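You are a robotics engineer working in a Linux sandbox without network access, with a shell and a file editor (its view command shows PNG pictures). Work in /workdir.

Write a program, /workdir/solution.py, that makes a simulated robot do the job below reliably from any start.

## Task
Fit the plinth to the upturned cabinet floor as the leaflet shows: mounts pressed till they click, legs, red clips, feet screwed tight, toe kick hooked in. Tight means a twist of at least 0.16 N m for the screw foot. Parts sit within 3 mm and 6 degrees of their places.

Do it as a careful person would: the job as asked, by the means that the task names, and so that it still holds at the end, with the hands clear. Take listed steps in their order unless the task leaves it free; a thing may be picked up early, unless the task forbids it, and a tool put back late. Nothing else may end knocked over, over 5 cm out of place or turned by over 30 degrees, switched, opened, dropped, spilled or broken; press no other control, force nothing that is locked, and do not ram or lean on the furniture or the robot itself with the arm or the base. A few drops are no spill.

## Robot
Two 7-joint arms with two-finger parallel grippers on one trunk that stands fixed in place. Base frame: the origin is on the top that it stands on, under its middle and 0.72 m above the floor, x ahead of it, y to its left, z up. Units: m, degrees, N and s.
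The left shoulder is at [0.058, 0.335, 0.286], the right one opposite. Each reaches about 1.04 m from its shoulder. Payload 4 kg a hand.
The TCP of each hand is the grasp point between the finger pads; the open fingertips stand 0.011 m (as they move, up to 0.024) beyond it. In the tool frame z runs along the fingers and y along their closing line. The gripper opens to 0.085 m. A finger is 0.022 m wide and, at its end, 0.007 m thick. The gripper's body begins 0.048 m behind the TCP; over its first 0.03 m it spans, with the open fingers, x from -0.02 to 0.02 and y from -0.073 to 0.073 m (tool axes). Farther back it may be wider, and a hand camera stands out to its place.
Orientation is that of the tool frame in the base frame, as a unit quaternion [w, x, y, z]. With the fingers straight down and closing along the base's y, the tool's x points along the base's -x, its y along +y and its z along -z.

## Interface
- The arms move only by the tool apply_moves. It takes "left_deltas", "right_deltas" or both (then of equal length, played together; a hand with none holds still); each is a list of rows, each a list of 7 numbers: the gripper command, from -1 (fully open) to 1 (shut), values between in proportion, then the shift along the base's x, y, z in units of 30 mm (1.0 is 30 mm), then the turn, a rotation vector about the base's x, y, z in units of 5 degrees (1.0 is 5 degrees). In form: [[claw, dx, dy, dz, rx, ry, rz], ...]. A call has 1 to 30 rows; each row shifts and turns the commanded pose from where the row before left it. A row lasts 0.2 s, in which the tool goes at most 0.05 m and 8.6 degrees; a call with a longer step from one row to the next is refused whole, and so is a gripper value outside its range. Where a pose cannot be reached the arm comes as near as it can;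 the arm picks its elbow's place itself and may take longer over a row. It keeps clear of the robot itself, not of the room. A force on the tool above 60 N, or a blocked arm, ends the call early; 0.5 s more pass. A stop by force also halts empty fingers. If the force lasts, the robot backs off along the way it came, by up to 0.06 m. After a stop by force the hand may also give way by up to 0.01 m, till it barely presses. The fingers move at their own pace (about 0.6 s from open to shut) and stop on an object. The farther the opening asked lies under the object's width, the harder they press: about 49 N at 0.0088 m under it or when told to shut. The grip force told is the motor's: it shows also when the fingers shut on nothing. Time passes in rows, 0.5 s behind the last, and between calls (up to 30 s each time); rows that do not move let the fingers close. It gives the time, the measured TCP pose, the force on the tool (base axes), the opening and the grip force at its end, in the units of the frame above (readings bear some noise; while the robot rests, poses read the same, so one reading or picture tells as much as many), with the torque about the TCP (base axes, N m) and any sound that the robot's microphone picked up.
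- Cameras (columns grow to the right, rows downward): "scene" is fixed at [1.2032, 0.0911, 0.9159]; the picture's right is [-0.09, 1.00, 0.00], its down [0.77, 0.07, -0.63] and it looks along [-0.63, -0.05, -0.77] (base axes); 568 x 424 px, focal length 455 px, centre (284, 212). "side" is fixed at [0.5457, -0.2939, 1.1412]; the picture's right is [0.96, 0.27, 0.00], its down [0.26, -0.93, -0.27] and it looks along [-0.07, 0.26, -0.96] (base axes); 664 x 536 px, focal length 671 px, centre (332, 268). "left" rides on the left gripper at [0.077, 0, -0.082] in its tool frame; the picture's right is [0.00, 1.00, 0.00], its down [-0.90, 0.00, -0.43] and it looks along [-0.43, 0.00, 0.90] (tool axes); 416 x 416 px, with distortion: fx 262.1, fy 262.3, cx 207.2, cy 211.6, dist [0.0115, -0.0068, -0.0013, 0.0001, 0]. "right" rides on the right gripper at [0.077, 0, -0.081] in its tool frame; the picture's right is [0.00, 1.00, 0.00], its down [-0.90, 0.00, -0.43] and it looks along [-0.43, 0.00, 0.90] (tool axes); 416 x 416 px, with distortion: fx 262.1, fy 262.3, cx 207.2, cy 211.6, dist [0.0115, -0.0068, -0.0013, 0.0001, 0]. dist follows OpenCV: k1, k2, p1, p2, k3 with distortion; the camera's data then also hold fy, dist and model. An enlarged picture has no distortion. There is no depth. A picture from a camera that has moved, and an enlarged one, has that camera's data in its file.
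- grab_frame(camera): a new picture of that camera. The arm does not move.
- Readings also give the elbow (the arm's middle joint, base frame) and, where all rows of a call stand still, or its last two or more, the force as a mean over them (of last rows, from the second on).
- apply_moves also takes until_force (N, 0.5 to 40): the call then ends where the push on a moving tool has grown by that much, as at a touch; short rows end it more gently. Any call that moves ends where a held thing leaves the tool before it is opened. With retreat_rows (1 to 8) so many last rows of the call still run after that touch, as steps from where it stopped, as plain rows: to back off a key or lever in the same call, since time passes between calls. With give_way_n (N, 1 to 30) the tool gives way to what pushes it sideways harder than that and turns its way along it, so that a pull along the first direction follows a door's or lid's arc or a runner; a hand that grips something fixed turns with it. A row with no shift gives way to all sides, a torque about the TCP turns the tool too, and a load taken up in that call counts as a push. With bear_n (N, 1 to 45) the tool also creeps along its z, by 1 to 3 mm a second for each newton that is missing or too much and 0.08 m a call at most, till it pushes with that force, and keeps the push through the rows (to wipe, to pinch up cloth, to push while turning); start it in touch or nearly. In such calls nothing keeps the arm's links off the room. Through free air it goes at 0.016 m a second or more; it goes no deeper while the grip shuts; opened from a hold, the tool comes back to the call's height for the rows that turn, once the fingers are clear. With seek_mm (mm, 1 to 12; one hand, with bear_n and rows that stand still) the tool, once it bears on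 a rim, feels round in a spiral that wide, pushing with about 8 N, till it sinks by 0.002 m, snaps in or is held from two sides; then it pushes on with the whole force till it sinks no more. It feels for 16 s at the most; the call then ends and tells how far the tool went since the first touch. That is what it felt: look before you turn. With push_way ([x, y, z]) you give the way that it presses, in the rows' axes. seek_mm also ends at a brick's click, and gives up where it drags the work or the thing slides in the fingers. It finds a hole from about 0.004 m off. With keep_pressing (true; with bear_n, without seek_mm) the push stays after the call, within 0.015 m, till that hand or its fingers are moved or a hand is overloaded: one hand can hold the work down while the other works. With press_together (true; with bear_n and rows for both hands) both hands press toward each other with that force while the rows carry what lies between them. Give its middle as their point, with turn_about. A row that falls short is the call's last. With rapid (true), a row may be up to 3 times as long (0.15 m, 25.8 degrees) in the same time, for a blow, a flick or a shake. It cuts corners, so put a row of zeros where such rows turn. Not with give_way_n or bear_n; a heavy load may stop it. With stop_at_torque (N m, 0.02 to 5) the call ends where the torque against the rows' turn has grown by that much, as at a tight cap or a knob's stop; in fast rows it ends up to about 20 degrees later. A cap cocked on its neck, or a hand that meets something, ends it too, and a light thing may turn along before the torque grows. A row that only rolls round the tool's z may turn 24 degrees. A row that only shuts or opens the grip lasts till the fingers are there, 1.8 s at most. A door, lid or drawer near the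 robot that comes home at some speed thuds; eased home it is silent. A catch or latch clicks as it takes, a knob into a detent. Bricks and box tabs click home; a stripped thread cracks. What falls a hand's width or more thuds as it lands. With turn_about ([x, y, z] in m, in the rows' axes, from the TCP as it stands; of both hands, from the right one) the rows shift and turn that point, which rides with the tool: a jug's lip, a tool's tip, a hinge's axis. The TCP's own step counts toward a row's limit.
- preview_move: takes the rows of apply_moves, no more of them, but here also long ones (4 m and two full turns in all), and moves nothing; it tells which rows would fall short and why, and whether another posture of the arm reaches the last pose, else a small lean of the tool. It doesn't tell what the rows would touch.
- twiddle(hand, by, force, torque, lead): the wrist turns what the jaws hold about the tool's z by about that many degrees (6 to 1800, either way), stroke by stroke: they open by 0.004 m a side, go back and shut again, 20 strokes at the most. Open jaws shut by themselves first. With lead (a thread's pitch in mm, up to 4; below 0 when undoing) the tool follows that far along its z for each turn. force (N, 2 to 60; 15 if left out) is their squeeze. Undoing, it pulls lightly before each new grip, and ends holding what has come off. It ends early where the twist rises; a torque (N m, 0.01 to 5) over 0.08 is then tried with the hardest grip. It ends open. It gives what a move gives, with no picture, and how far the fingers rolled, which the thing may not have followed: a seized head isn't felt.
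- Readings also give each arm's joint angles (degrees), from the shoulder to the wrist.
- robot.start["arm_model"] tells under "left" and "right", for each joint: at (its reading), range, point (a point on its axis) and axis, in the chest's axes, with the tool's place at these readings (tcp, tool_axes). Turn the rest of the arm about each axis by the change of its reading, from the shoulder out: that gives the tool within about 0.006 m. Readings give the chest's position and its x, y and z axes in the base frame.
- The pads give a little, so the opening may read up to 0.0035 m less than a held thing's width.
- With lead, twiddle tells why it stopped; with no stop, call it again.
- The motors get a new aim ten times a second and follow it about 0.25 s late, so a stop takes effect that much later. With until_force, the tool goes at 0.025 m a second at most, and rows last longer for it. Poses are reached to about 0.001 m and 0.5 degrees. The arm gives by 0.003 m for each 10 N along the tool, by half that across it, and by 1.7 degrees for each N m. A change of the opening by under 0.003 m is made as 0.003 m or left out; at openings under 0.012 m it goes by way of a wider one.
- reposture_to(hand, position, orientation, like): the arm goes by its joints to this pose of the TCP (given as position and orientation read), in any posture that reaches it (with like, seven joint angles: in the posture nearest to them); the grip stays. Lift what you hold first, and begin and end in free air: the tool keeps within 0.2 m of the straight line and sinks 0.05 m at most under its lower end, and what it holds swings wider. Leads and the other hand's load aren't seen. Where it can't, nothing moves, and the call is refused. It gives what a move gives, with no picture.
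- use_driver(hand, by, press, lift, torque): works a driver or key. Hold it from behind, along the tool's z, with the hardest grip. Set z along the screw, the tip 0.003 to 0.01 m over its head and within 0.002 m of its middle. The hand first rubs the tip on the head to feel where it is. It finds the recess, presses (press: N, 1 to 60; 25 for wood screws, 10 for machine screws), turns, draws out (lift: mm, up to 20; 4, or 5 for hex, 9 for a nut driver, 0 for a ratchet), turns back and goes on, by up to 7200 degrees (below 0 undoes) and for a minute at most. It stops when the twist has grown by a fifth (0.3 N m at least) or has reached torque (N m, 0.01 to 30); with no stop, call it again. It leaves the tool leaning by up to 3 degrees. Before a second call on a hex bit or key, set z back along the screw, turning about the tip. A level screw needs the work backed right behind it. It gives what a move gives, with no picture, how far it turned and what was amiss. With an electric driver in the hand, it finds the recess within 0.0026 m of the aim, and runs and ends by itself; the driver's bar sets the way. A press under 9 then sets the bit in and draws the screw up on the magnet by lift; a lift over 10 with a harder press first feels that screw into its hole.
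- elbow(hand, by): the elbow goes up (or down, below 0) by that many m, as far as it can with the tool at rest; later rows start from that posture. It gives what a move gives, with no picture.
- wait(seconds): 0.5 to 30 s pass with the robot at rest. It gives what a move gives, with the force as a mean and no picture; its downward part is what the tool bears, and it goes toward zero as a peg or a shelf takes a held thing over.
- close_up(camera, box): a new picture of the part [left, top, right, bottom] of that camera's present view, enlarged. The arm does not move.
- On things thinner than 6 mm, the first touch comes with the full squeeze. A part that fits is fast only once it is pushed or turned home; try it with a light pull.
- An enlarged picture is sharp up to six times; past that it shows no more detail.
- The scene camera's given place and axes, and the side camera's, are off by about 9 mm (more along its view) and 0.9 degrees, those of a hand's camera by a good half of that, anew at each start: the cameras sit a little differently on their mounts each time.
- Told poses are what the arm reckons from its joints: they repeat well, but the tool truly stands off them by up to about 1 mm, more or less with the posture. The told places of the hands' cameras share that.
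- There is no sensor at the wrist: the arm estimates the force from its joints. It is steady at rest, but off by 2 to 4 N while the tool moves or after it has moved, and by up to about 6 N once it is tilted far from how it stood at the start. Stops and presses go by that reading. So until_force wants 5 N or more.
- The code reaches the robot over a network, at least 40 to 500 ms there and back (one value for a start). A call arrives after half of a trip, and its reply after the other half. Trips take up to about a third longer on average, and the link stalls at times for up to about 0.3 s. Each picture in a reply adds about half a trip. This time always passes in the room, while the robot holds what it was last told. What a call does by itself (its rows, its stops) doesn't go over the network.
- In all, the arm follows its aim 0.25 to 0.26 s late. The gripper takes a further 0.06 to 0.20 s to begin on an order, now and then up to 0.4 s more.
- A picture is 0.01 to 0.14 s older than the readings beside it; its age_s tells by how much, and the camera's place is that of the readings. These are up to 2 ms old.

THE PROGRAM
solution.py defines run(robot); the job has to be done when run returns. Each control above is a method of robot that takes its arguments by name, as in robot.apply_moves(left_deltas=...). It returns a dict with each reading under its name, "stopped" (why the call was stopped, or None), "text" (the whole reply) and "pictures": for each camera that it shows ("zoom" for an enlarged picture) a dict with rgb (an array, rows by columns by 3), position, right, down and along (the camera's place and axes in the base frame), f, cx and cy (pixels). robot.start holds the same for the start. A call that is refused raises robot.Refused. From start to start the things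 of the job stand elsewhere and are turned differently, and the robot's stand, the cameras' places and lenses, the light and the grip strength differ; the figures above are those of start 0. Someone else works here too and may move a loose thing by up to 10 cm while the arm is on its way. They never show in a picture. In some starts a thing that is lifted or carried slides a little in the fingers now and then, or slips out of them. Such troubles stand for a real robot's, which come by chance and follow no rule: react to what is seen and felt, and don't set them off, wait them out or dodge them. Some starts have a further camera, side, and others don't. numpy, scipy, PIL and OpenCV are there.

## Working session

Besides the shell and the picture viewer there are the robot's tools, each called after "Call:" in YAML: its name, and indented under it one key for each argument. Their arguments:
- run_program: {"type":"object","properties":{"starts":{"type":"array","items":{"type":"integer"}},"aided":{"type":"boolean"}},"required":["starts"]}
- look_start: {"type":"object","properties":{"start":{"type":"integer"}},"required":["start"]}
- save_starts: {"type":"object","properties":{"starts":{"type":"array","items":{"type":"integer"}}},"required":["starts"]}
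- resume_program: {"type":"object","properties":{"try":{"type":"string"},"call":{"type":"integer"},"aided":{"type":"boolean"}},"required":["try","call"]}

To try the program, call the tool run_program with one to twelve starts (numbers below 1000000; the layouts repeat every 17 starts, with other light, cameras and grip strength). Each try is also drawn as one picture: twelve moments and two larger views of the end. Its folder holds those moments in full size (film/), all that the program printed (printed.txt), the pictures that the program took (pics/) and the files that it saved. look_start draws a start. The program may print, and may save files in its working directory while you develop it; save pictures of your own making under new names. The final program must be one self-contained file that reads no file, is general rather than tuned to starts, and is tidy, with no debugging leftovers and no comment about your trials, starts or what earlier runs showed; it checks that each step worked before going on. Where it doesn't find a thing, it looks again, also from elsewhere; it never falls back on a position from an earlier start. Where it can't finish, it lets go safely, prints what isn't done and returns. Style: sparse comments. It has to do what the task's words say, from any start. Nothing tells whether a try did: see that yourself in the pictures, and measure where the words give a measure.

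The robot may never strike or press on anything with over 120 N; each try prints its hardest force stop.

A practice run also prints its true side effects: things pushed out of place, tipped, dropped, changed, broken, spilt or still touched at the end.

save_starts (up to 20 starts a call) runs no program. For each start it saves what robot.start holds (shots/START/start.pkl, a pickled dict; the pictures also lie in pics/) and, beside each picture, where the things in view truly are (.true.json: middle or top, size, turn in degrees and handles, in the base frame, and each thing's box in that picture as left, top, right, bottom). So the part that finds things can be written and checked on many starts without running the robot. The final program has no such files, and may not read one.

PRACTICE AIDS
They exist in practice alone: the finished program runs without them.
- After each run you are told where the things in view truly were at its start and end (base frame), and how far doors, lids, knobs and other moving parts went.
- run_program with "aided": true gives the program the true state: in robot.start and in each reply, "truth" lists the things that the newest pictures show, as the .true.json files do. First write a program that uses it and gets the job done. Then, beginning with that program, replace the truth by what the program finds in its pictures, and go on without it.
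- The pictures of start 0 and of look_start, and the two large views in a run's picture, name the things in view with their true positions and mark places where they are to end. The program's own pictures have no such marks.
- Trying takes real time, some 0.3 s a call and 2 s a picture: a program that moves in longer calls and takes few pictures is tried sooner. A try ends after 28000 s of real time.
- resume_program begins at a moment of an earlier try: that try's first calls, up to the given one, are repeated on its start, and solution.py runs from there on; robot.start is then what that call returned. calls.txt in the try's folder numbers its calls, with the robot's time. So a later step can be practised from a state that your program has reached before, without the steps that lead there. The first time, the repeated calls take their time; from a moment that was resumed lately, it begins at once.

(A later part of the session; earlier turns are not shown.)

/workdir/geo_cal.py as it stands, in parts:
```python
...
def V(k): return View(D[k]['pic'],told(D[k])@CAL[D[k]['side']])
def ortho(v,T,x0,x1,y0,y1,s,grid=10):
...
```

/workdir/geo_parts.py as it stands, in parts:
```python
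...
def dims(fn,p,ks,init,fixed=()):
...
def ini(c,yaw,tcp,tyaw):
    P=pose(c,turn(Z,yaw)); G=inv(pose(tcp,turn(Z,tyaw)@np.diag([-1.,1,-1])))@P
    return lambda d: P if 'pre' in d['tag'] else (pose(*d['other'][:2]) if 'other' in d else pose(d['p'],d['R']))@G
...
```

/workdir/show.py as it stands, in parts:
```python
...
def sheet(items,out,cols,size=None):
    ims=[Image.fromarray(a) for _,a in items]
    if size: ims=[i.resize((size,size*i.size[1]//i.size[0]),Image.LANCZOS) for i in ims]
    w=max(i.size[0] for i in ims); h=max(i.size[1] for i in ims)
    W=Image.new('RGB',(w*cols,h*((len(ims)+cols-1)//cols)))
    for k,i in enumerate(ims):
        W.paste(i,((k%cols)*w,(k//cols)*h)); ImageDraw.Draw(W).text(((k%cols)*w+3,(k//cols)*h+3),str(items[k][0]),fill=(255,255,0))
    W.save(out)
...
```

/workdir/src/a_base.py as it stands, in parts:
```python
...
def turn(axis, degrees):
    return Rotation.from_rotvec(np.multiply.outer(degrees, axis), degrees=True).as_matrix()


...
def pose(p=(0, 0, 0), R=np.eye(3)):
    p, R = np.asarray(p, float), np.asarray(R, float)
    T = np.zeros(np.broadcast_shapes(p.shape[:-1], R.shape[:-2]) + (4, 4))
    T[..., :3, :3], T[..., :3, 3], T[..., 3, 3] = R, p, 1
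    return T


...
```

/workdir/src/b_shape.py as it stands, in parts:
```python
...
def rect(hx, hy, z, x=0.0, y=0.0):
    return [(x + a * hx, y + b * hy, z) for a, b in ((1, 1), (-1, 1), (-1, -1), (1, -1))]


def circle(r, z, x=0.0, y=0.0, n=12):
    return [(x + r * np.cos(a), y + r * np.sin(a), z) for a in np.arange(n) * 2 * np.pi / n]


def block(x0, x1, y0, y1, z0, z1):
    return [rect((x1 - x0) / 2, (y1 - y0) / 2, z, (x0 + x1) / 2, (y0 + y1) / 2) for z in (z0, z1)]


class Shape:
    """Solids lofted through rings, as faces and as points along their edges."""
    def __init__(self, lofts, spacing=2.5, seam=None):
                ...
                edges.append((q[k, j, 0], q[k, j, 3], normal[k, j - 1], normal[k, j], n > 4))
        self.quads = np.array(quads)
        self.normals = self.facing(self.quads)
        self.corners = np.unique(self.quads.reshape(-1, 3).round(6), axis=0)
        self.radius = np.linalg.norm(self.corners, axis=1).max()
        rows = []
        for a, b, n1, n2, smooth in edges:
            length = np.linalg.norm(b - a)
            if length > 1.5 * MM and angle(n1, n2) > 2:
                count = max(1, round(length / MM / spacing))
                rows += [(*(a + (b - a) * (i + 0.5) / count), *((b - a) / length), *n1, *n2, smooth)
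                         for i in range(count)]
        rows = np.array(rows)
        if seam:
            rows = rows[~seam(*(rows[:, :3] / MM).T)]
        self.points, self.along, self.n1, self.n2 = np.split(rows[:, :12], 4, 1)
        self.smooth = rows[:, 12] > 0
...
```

View /workdir/v/a.png

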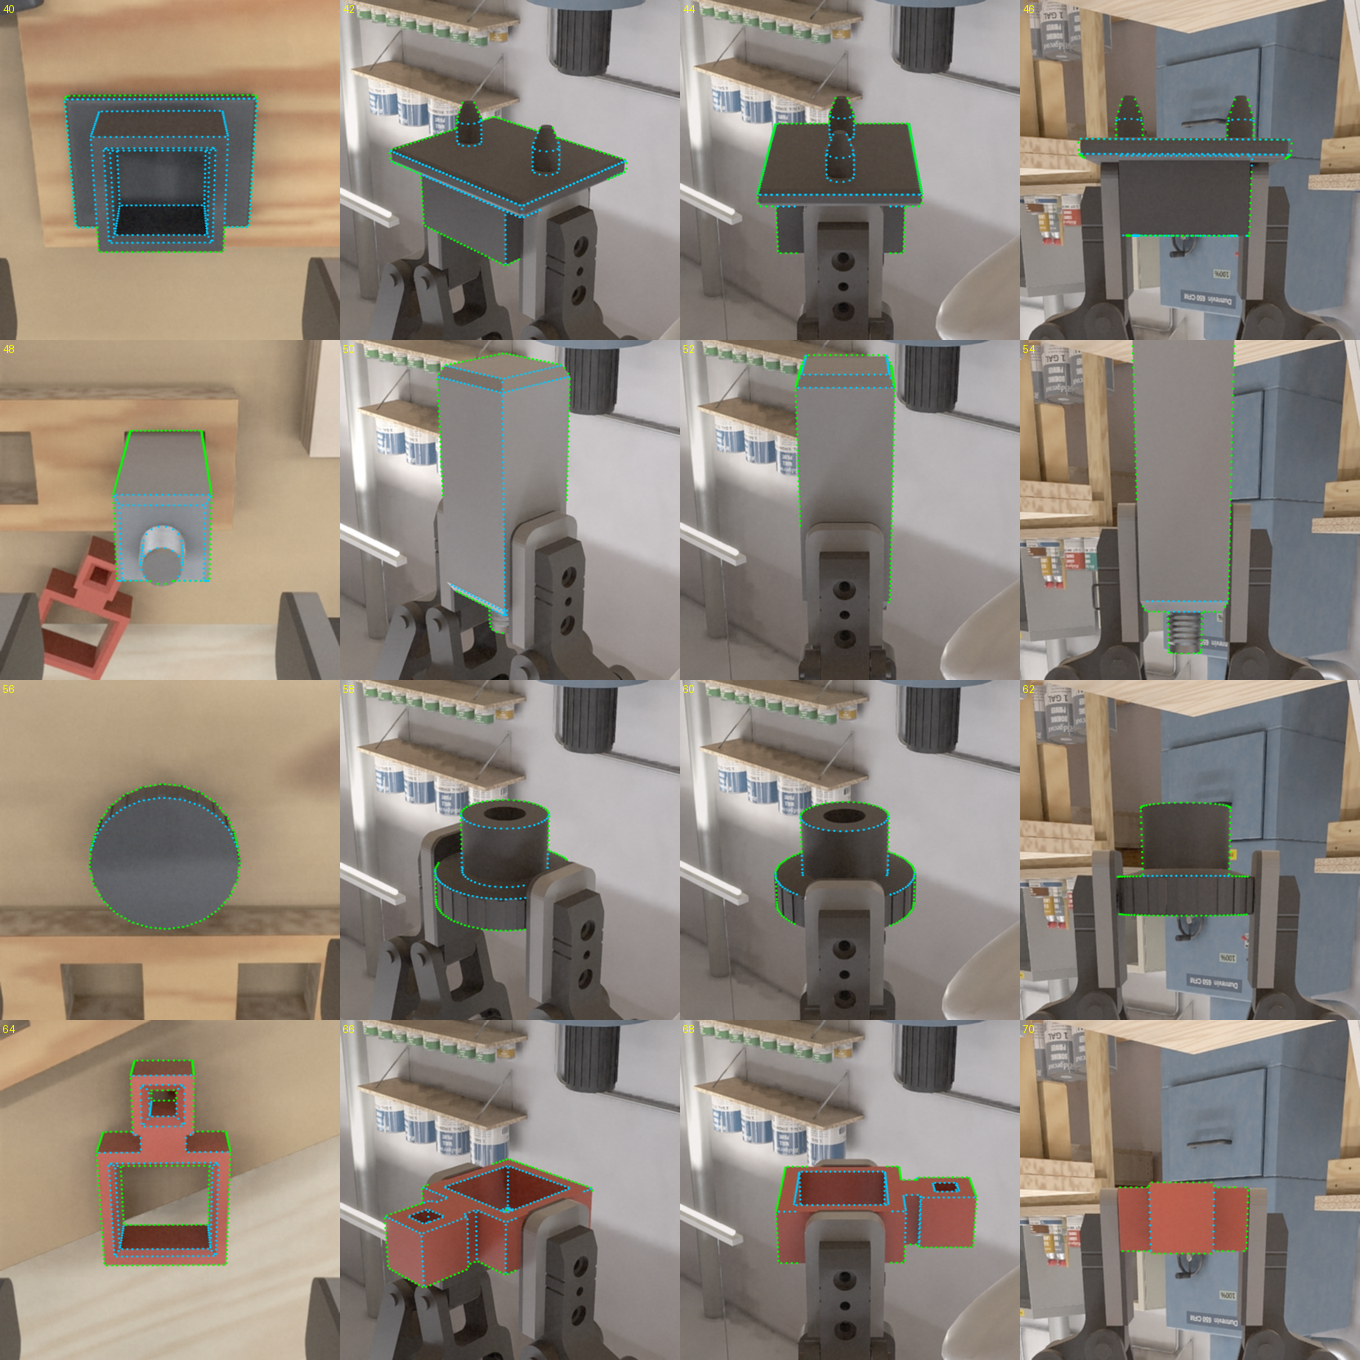

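```bash
cd /workdir; sed -i 's/length > 1.5 \* MM and/length > 0.9 * MM and/' src/b_shape.py; cat > geo_parts2.py <<'E'
from geo_parts import *
def mount(p):
    return Shape([[rect(p['px'],p['py'],p['z0']),rect(p['px'],p['py'],p['z1'])],
      [rect(18,18,p['z1']),rect(18,18,18),rect(14.85,14.85,18),rect(13.35,13.35,16.5),rect(13.35,13.35,p['zf'])]]+
      [[circle(p['r0'],-18,x),circle(p['r1'],-12,x),circle(p['r1'],p['z0'],x)] for x in(-16,16)],1.5)
def kick(p):
    L=[block(-160,160,p['y0'],5,-49,49)]
    for x in(-p['x'],p['x']):
        L+=[block(x-p['pw'],x+p['pw'],5,p['py'],p['pz0'],p['pz1']),block(x-p['aw'],x+p['aw'],p['py'],p['ay'],p['az0'],p['az1']),
            [circle(p['r0'],p['z0'],x,p['y'],8),circle(p['r'],p['z1'],x,p['y'],8),circle(p['r'],p['az0'],x,p['y'],8)]]
    return Shape(L,1.5)
if __name__=='__main__':
  out=[]
  dims(mount,dict(px=27.8,py=21.8,z0=-5.7,z1=-1.3,zf=-1,r0=1.6,r1=3.9),range(40,46),ini([.3185,-.1845,.034],45,[.3188,-.1856,.0561],135))
  out+=dims(leg,dict(b=11.5,z0=-38.5,z1=26.5,t=11.5,z2=29.5,r=5.2,z3=39.5,r1=4.8,z4=41.5),range(48,55),ini([.569,.216,.0555],45,[.569,.216,.0796],135))[:2]
  dims(foot,dict(b=6.2,z0=-14,s=13,z1=4),range(56,62),ini([.679,.245,.028],45,[.6791,.2451,.0478],135))
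  vs=[V(k) for k in range(72,78)]
  T=pose([.353,.125,.049],turn(Z,-134))@pose([0,-.008,0])
  T=fit(Shape([block(-160,160,-5,5,-49,49)]),T,vs,(4,3,3,2,2,1,1,1)); print(T)
  out+=[(72,ortho(vs[0],T@pose([.115,.005,0],np.c_[X,Z,-Y]),-30,50,-55,55,4,5)),(72,ortho(vs[0],T@pose([.115,.018,0],np.c_[X,Z,-Y]),-30,50,-55,55,4,5)),
    (73,ortho(vs[1],T@pose([.115,0,0],np.c_[Y,Z,X]),-30,50,-55,55,4,5)),(76,ortho(vs[4],T@pose([-.115,0,0],np.c_[Y,Z,X]),-30,50,-55,55,4,5)),(74,ortho(vs[2],T@pose([.115,0,0.049]),-30,50,-55,55,4,5))]
  sheet(out,'v/a.png',4)
E
python3 geo_parts2.py | grep -v '^   '
```

```text
mount {'px': 27.83, 'py': 21.8, 'z0': -4.88, 'z1': -1.6, 'zf': -1.01, 'r0': 1.56, 'r1': 3.78} [0.09 0.11 0.13 0.11 0.08 0.11]
leg {'b': 11.59, 'z0': -38.4, 'z1': 25.47, 't': 11.56, 'z2': 28.49, 'r': 5.53, 'z3': 38.83, 'r1': 5.11, 'z4': 41.42} [0.17 0.11 0.07 0.09 0.09 0.04 0.09]
foot {'b': 6.28, 'z0': -14.15, 's': 13.1, 'z1': 3.93} [0.14 0.12 0.09 0.07 0.1  0.09]
[[-0.6988  0.7153 -0.0001  0.3464]
 [-0.7153 -0.6988 -0.0002  0.1319]
 [-0.0002 -0.0001  1.      0.0487]
 [ 0.      0.      0.      1.    ]]
```

View /workdir/v/a.png

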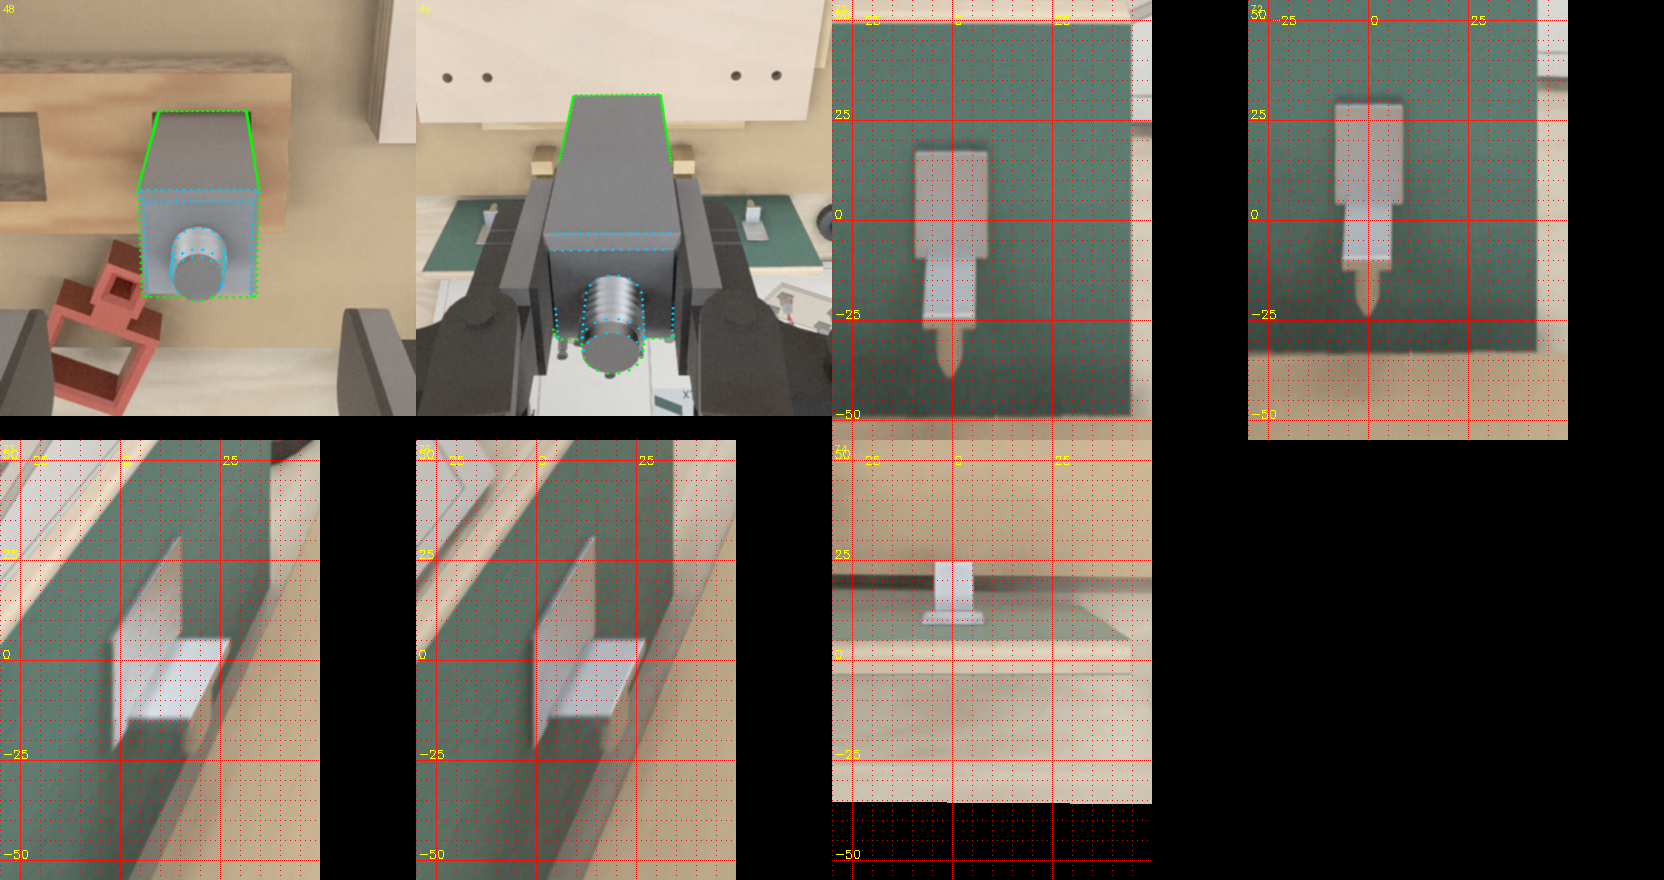

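```bash
cd /workdir && ls && wc -l src/*.py && cat src/a_base.py src/b_shape.py src/c_view.py
```

```text
cal_an.py
dev.py
exp1.py
exp2.py
exp3.py
exp4.py
geo_cal.py
geo_jig.py
geo_parts.py
geo_parts2.py
kin_an.py
lib0.py
mont.py
pics
runs
shots
show.py
solution.py
src
start0
tab.py
v
  70 src/a_base.py
  74 src/b_shape.py
 106 src/c_view.py
 250 total
"""Fits the plinth to the cabinet floor: mounts, legs, clips, feet and toe kick."""
import itertools

import cv2
import numpy as np
from scipy.optimize import least_squares
from scipy.spatial.transform import Rotation

MM = 0.001
X, Y, Z = np.eye(3)


class Trouble(Exception):
    """A step did not work; the caller may try it another way."""


# ---------------------------------------------------------------- geometry

def unit(v):
    return v / np.maximum(np.linalg.norm(v, axis=-1, keepdims=True), 1e-12)


def turn(axis, degrees):
    return Rotation.from_rotvec(np.multiply.outer(degrees, axis), degrees=True).as_matrix()


def rotvec(R):
    return Rotation.from_matrix(R).as_rotvec(degrees=True)


def angle(a, b):
    return np.degrees(np.arccos(np.clip(np.sum(unit(a) * unit(b), -1), -1, 1)))


def align(a, b):
    """The least turn that takes direction a to direction b."""
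    axis = np.cross(a, b)
    if np.linalg.norm(axis) < 1e-9:
        axis = np.cross(a, X if abs(a[0]) < 0.9 else Y)
    return turn(unit(axis), angle(a, b))


def pose(p=(0, 0, 0), R=np.eye(3)):
    p, R = np.asarray(p, float), np.asarray(R, float)
    T = np.zeros(np.broadcast_shapes(p.shape[:-1], R.shape[:-2]) + (4, 4))
    T[..., :3, :3], T[..., :3, 3], T[..., 3, 3] = R, p, 1
    return T


def inv(T):
    return np.linalg.inv(T)


def place(T, points):
    return np.asarray(points) @ np.swapaxes(T[..., :3, :3], -1, -2) + (
        T[..., None, :3, 3] if T.ndim > 2 else T[:3, 3])


def shifted(T, by):
    return pose(T[..., :3, 3] + by, T[..., :3, :3])


def heading(v):
    return np.degrees(np.arctan2(v[..., 1], v[..., 0]))


def wrap(degrees):
    return (degrees + 180) % 360 - 180


# ---------------------------------------------------------------- shapes (mm)

def rect(hx, hy, z, x=0.0, y=0.0):
    return [(x + a * hx, y + b * hy, z) for a, b in ((1, 1), (-1, 1), (-1, -1), (1, -1))]


def circle(r, z, x=0.0, y=0.0, n=12):
    return [(x + r * np.cos(a), y + r * np.sin(a), z) for a in np.arange(n) * 2 * np.pi / n]


def block(x0, x1, y0, y1, z0, z1):
    return [rect((x1 - x0) / 2, (y1 - y0) / 2, z, (x0 + x1) / 2, (y0 + y1) / 2) for z in (z0, z1)]


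class Shape:
    """Solids lofted through rings, as faces and as points along their edges."""

    def __init__(self, lofts, spacing=2.5, seam=None):
        quads, edges = [], []
        for rings in lofts:
            rings = np.array(rings, float) * MM
            n = rings.shape[1]
            if not np.allclose(rings[0], rings[-1]):
                ends = np.repeat(rings[[0, -1]].mean(1, keepdims=True), n, 1)
                rings = np.concatenate([ends[:1], rings, ends[1:]])
            a, b = rings[:-1], rings[1:]
            q = np.stack([a, np.roll(a, -1, 1), np.roll(b, -1, 1), b], 2)
            normal = self.facing(q)
            quads += list(q.reshape(-1, 4, 3))
            for k, j in itertools.product(range(len(q)), range(n)):
                edges.append((q[k, j, 0], q[k, j, 1], normal[k - 1, j], normal[k, j], False))
                edges.append((q[k, j, 0], q[k, j, 3], normal[k, j - 1], normal[k, j], n > 4))
        self.quads = np.array(quads)
        self.normals = self.facing(self.quads)
        self.corners = np.unique(self.quads.reshape(-1, 3).round(6), axis=0)
        self.radius = np.linalg.norm(self.corners, axis=1).max()
        rows = []
        for a, b, n1, n2, smooth in edges:
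            length = np.linalg.norm(b - a)
            if length > 0.9 * MM and angle(n1, n2) > 2:
                count = max(1, round(length / MM / spacing))
                rows += [(*(a + (b - a) * (i + 0.5) / count), *((b - a) / length), *n1, *n2, smooth)
                         for i in range(count)]
        rows = np.array(rows)
        if seam:
            rows = rows[~seam(*(rows[:, :3] / MM).T)]
        self.points, self.along, self.n1, self.n2 = np.split(rows[:, :12], 4, 1)
        self.smooth = rows[:, 12] > 0

    @staticmethod
    def facing(q):
        return unit(np.cross(q[..., 2, :] - q[..., 0, :], q[..., 3, :] - q[..., 1, :]))

    def covers(self, eye, points, behind=0.3 * MM):
        """Which points this shape hides from the eye (all in its own frame)."""
        q = self.quads - eye
        reach = np.einsum("fi,fi->f", q[:, 0], self.normals)
        front = reach < 0
        q, rays = q[front], (points - eye).T
        inside = (np.cross(q, np.roll(q, -1, 1)) @ rays <= 1e-13).all(1)
        return (inside & (self.normals[front] @ rays < reach[front, None] - behind)).any(0)

    def visible(self, eye):
        """Indices of the edge points seen from the eye, and which lie on the outline."""
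        rays = eye - self.points
        f1, f2 = (np.einsum("ni,ni->n", rays, n) > 0 for n in (self.n1, self.n2))
        seen = np.flatnonzero((f1 != f2) | (f1 & f2 & ~self.smooth))
        seen = seen[~self.covers(eye, self.points[seen])]
        out = unit(np.cross(self.along[seen], rays[seen]))
        out *= np.sign(np.einsum("ni,ni->n", out, self.n1[seen] + self.n2[seen]))[:, None]
        outline = (f1 != f2)[seen] & ~self.covers(eye, self.points[seen] + 0.8 * MM * out, -1.0)
        return seen, out, outline


# ---------------------------------------------------------------- pictures

class View:
    """One picture with the camera's pose (x right, y down, z along)."""

    def __init__(self, picture, T):
        self.rgb = cv2.GaussianBlur(picture["rgb"].astype(np.float32), (0, 0), 0.7)
        self.f = float(picture["f"])
        self.centre = np.array([picture["cx"], picture["cy"]]) - 0.5
        self.size = np.array(self.rgb.shape[1::-1])
        self.T = T
        self.blockers = []

    @property
    def eye(self):
        return self.T[:3, 3]

    def project(self, points):
        q = (points - self.eye) @ self.T[:3, :3]
        return self.f * q[..., :2] / np.maximum(q[..., 2:], 1e-3) + self.centre

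    def depth(self, points):
        return (points - self.eye) @ self.T[:3, 2]

    def rays(self, pixels):
        q = (np.asarray(pixels) - self.centre) / self.f
        return np.concatenate([q, np.ones_like(q[..., :1])], -1) @ self.T[:3, :3].T

    def on_plane(self, pixels, z):
        rays = self.rays(pixels)
        return self.eye + rays * (z - self.eye[2]) / np.minimum(rays[..., 2:], -1e-3)

    def sample(self, pixels, image=None):
        grid = pixels.reshape(len(pixels), -1, 2).astype(np.float32)
        image = self.rgb if image is None else image
        found = cv2.remap(image, grid, None, cv2.INTER_LINEAR, borderMode=cv2.BORDER_REPLICATE)
        return found.reshape(pixels.shape[:-1] + image.shape[2:])

    def shows(self, points, margin=3):
        uv = self.project(points)
        ok = ((uv > margin) & (uv < self.size - 1 - margin)).all(-1) & (self.depth(points) > 0.02)
        for shape, T in self.blockers:
            back = inv(T)
            ok &= ~shape.covers(place(back, self.eye), place(back, points), -0.002)
        return ok

    def edges(self, points, along, reach):
        """Looks across each edge for the likeliest step in colour: the plane it lies in."""
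        uv = self.project(points)
        tangent = unit(self.project(points + 1e-4 * along) - uv)
        normal = tangent[:, ::-1] * (1, -1)
        span = max(reach * self.f / np.median(self.depth(points)), 1.5)
        step = max(1.0, span / 12)
        offsets = np.arange(-np.ceil(span / step) - 2, np.ceil(span / step) + 3) * step
        grid = (uv[:, None, None] + offsets[:, None, None] * normal[:, None, None]
                + np.array([-3, -1.5, 0, 1.5, 3])[:, None] * tangent[:, None, None])
        strip = self.sample(grid).mean(2)
        jump = np.linalg.norm(strip[:, 2:] - strip[:, :-2], axis=2)
        level = np.linalg.norm(strip[:, 2:] + strip[:, :-2], axis=2) / 2
        contrast = (jump / (level + 25))[:, 1:-1]
        left, mid, right = jump[:, :-2], jump[:, 1:-1], jump[:, 2:]
        where = offsets[2:-2] + step * np.clip(0.5 * (left - right) / np.minimum(
            left - 2 * mid + right, -1e-6), -0.5, 0.5)
        merit = (np.tanh(contrast / 0.15) * np.exp(-0.7 * (where / span) ** 2)
                 * ((mid >= left) & (mid > right)))
        best = np.arange(len(uv)), merit.argmax(1)
        hit = uv + where[best][:, None] * normal
        planes = unit(np.cross(self.rays(hit), self.rays(hit + tangent)))
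        return planes, np.tanh(contrast[best] / 0.1) ** 2 * (merit[best] > 0)


def edge_terms(shape, T, view, seen, reach):
    """Misfit (m), weight and derivative by (shift, turn) of each visible edge point."""
    arm = shape.points[seen] @ T[:3, :3].T
    points = arm + T[:3, 3]
    planes, weight = view.edges(points, shape.along[seen] @ T[:3, :3].T, reach)
    misfit = np.einsum("ni,ni->n", planes, points - view.eye)
    return misfit, weight, np.hstack([planes, np.cross(arm, planes)])


def in_sight(shape, T, view):
    seen, out, outline = shape.visible(place(inv(T), view.eye))
    ok = view.shows(place(T, shape.points[seen]))
    return seen[ok], out[ok], outline[ok]


def fit(shape, T, views, reaches=(5, 3.5, 2.5, 1.5, 1, 0.7, 0.7), stiffness=None):
    """Pulls the shape's edges onto those of the pictures; stiffness (6 x 6) holds it near T."""
    moved = np.zeros(6)
    for reach in np.array(reaches) * MM:
        H = np.diag([1e-2] * 3 + [1e-5] * 3)
        g = np.zeros(6)
        for view in views:
            seen, _, outline = in_sight(shape, T, view)
            if len(seen) > 3:
                misfit, weight, J = edge_terms(shape, T, view, seen, reach)
                weight = weight * np.where(outline, 1, 0.5) / (1 + (2.5 * misfit / reach) ** 2)
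                H, g = H + J.T @ (J * weight[:, None]), g + J.T @ (weight * misfit)
        if stiffness is not None:
            H, g = H + stiffness, g + stiffness @ moved
        step = -np.linalg.solve(H, g)
        moved += step
        T = pose(T[:3, 3] + step[:3], Rotation.from_rotvec(step[3:]).as_matrix() @ T[:3, :3])
    return T
```

```bash
cd /workdir && cat lib0.py && cat dev.py show.py tab.py mont.py
```

```text
import numpy as np, time
from scipy.spatial.transform import Rotation as Rot
def quat2R(q): return Rot.from_quat([q[1],q[2],q[3],q[0]]).as_matrix()
def R2quat(R):
    q=Rot.from_matrix(R).as_quat(); return [q[3],q[0],q[1],q[2]]
def Rz(a): return Rot.from_euler('z',a,degrees=True).as_matrix()
def Ry(a): return Rot.from_euler('y',a,degrees=True).as_matrix()
def Rx(a): return Rot.from_euler('x',a,degrees=True).as_matrix()
DOWN=np.diag([-1.,1,-1])
class Arm:
    def __init__(s,robot,side):
        s.r=robot; s.side=side; s.g=-1; s.upd(robot.start)
    def upd(s,r):
        s.last=r
        s.p=np.array(r[s.side+'_position']); s.R=quat2R(r[s.side+'_orientation'])
        return r
    def rows(s,p,R,step=0.04,ang=8):
        d=np.array(p)-s.p; w=Rot.from_matrix(R@s.R.T).as_rotvec(degrees=True)
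        n=int(max(1,np.ceil(np.linalg.norm(d)/step),np.ceil(np.linalg.norm(w)/ang)))
        return [[s.g,*(d/n/0.03),*(w/n/5)] for _ in range(n)]
    def go(s,p,R=None,step=0.04,ang=8,**k):
        if R is None: R=s.R
        rows=s.rows(p,R,step,ang)
        for i in range(0,len(rows),30):
            t=time.time()
            r=s.upd(s.r.apply_moves(**{s.side+'_deltas':rows[i:i+30]},**k))
            if r['stopped']: print('STOP',r['stopped']); break
        return r
    def grip(s,w,n=1):
        s.g=float(np.clip(1-2*w/0.085,-1,1))
        return s.upd(s.r.apply_moves(**{s.side+'_deltas':[[s.g,0,0,0,0,0,0]]*n}))
    def lookpose(s,tgt,yaw,dist,tilt=0):
        R=Rz(yaw)@Ry(tilt)@DOWN
        c=np.array([0.077,0,-0.082]); a=np.array([-0.431,0,0.902])
        return np.array(tgt)-R@(c+a*dist),R
    def zoom(s,tgt,half):
        c=s.p+s.R@np.array([0.077,0,-0.082]); a=s.R@np.array([-0.431,0,0.902]); rt=s.R[:,1]; dn=np.cross(a,rt)
        d=np.array(tgt)-c; z=d@a; u=208+262*(d@rt)/z; v=208+262*(d@dn)/z; h=max(35,262*half/z)
        u=np.clip(u,h,416-h); v=np.clip(v,h,416-h)
        return s.r.close_up(camera=s.side,box=[int(u-h),int(v-h),int(u+h),int(v+h)])
import pickle
LOG=[]
def keep(tag,r,arm):
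    p=list(r['pictures'].values())[0]
    LOG.append(dict(tag=tag,pic=p,side=arm.side,p=arm.p.copy(),R=arm.R.copy(),q=arm.last[arm.side+'_joint angles'],w=arm.last[arm.side+'_grip_width'],truth=r.get('truth')))
def dump(n): pickle.dump(LOG,open(n,'wb'))
def full(arm,tag='full'): keep(tag,arm.r.close_up(camera=arm.side,box=[0,0,416,416]),arm)
def settle(arm): arm.upd(arm.r.wait(seconds=0.5))
import cv2
from scipy.optimize import least_squares
LOGF=open('log.txt','w') if __name__!='lib0' else None
def log(*a): print(*a,file=LOGF,flush=True)
HP=np.array([[sx*x,y,0] for sx in(-1,1) for y in(-0.045,0.065) for x in(0.099,0.131)])
def calviews(A,C,jyaw,yaws):
    J=Rz(jyaw)
    for yaw,tilt,d in yaws:
        A.go(*A.lookpose(C,yaw,d,tilt)); settle(A)
        for sx in(-1,1): keep('cal',A.zoom(C+J@[sx*.115,.01,0],0.095),A)
def st(A,r=None):
    r=r or A.last; s=A.side
    return f"t={r['time_s']} p={r[s+'_position']} q={r[s+'_orientation']} F={r[s+'_wrist_force']} T={r[s+'_torque']} w={r[s+'_grip_width']} gf={r[s+'_grip_force']} stop={r['stopped']} "+str({k:v for k,v in r.items() if not k.startswith(('left','right','chest','truth','pic','text','time_s','stopped'))})
import glob,pickle,sys,time
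import numpy as np
np.set_printoptions(precision=4,suppress=True,linewidth=170)
for _f in sorted(glob.glob('/workdir/src/*.py')): exec(compile(open(_f).read(),_f,'exec'),globals())
from show import sheet
def overlay(view,items,scale=1):
    im=np.clip(255*(view.rgb/255)**0.6,0,255).astype(np.uint8)
    if scale!=1: im=cv2.resize(im,None,fx=scale,fy=scale,interpolation=cv2.INTER_CUBIC)
    for shape,T in items:
        seen,_,ol=in_sight(shape,T,view)
        for p,o in zip((view.project(place(T,shape.points[seen]))+.5)*scale-.5,ol):
            cv2.circle(im,(int(p[0]*16),int(p[1]*16)),12,(0,255,0) if o else (0,200,255),-1,cv2.LINE_AA,4)
    return im
import pickle,sys
from PIL import Image, ImageDraw
def sheet(items,out,cols,size=None):
    ims=[Image.fromarray(a) for _,a in items]
    if size: ims=[i.resize((size,size*i.size[1]//i.size[0]),Image.LANCZOS) for i in ims]
    w=max(i.size[0] for i in ims); h=max(i.size[1] for i in ims)
    W=Image.new('RGB',(w*cols,h*((len(ims)+cols-1)//cols)))
    for k,i in enumerate(ims):
        W.paste(i,((k%cols)*w,(k//cols)*h)); ImageDraw.Draw(W).text(((k%cols)*w+3,(k//cols)*h+3),str(items[k][0]),fill=(255,255,0))
    W.save(out)
if __name__=='__main__':
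    D=pickle.load(open(sys.argv[1],'rb')); tags=sys.argv[4:]
    sheet([(f"{k} {d['tag']}",d['pic']['rgb']) for k,d in enumerate(D) if d['tag'] in tags],'v/a.png',int(sys.argv[2]),int(sys.argv[3]))
import json,glob,pickle,sys
import numpy as np
for s in sys.argv[1:]:
    seen={}
    for f in glob.glob(f'shots/{s}/pics/*.true.json'):
        for t in json.load(open(f))['things']:
            seen[(t['name'],tuple(t['centre']))]=t
    d=pickle.load(open(f'shots/{s}/start.pkl','rb'))
    print('==',s,list(d['pictures']),d['left_position'],d['right_position'],d['chest position'], d['arm_model']['left']['point'][0], d['arm_model']['right']['point'][0])
    for k in sorted(seen):
        t=seen[k]; print('  ',t['name'][-8:].rjust(8),t['centre'],t['size'] if t['name'] in('toe kick',) else '',t['yaw'],t['tilt'],t['foot_top_z'],{a:b for a,b in t.items() if a not in('name','centre','size','yaw','tilt','foot_top_z','box')} or '')
import sys,glob
from PIL import Image, ImageDraw
out=sys.argv[1]; cols=int(sys.argv[2]); fs=sys.argv[3:]
ims=[Image.open(f).convert('RGB') for f in fs]
w=max(i.size[0] for i in ims); h=max(i.size[1] for i in ims)
W=Image.new('RGB',(w*cols,h*((len(ims)+cols-1)//cols)))
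for k,i in enumerate(ims):
    W.paste(i,((k%cols)*w,(k//cols)*h)); ImageDraw.Draw(W).text(((k%cols)*w+3,(k//cols)*h+3),fs[k].split('/')[-1],fill=(255,255,0))
W.save(out)
```

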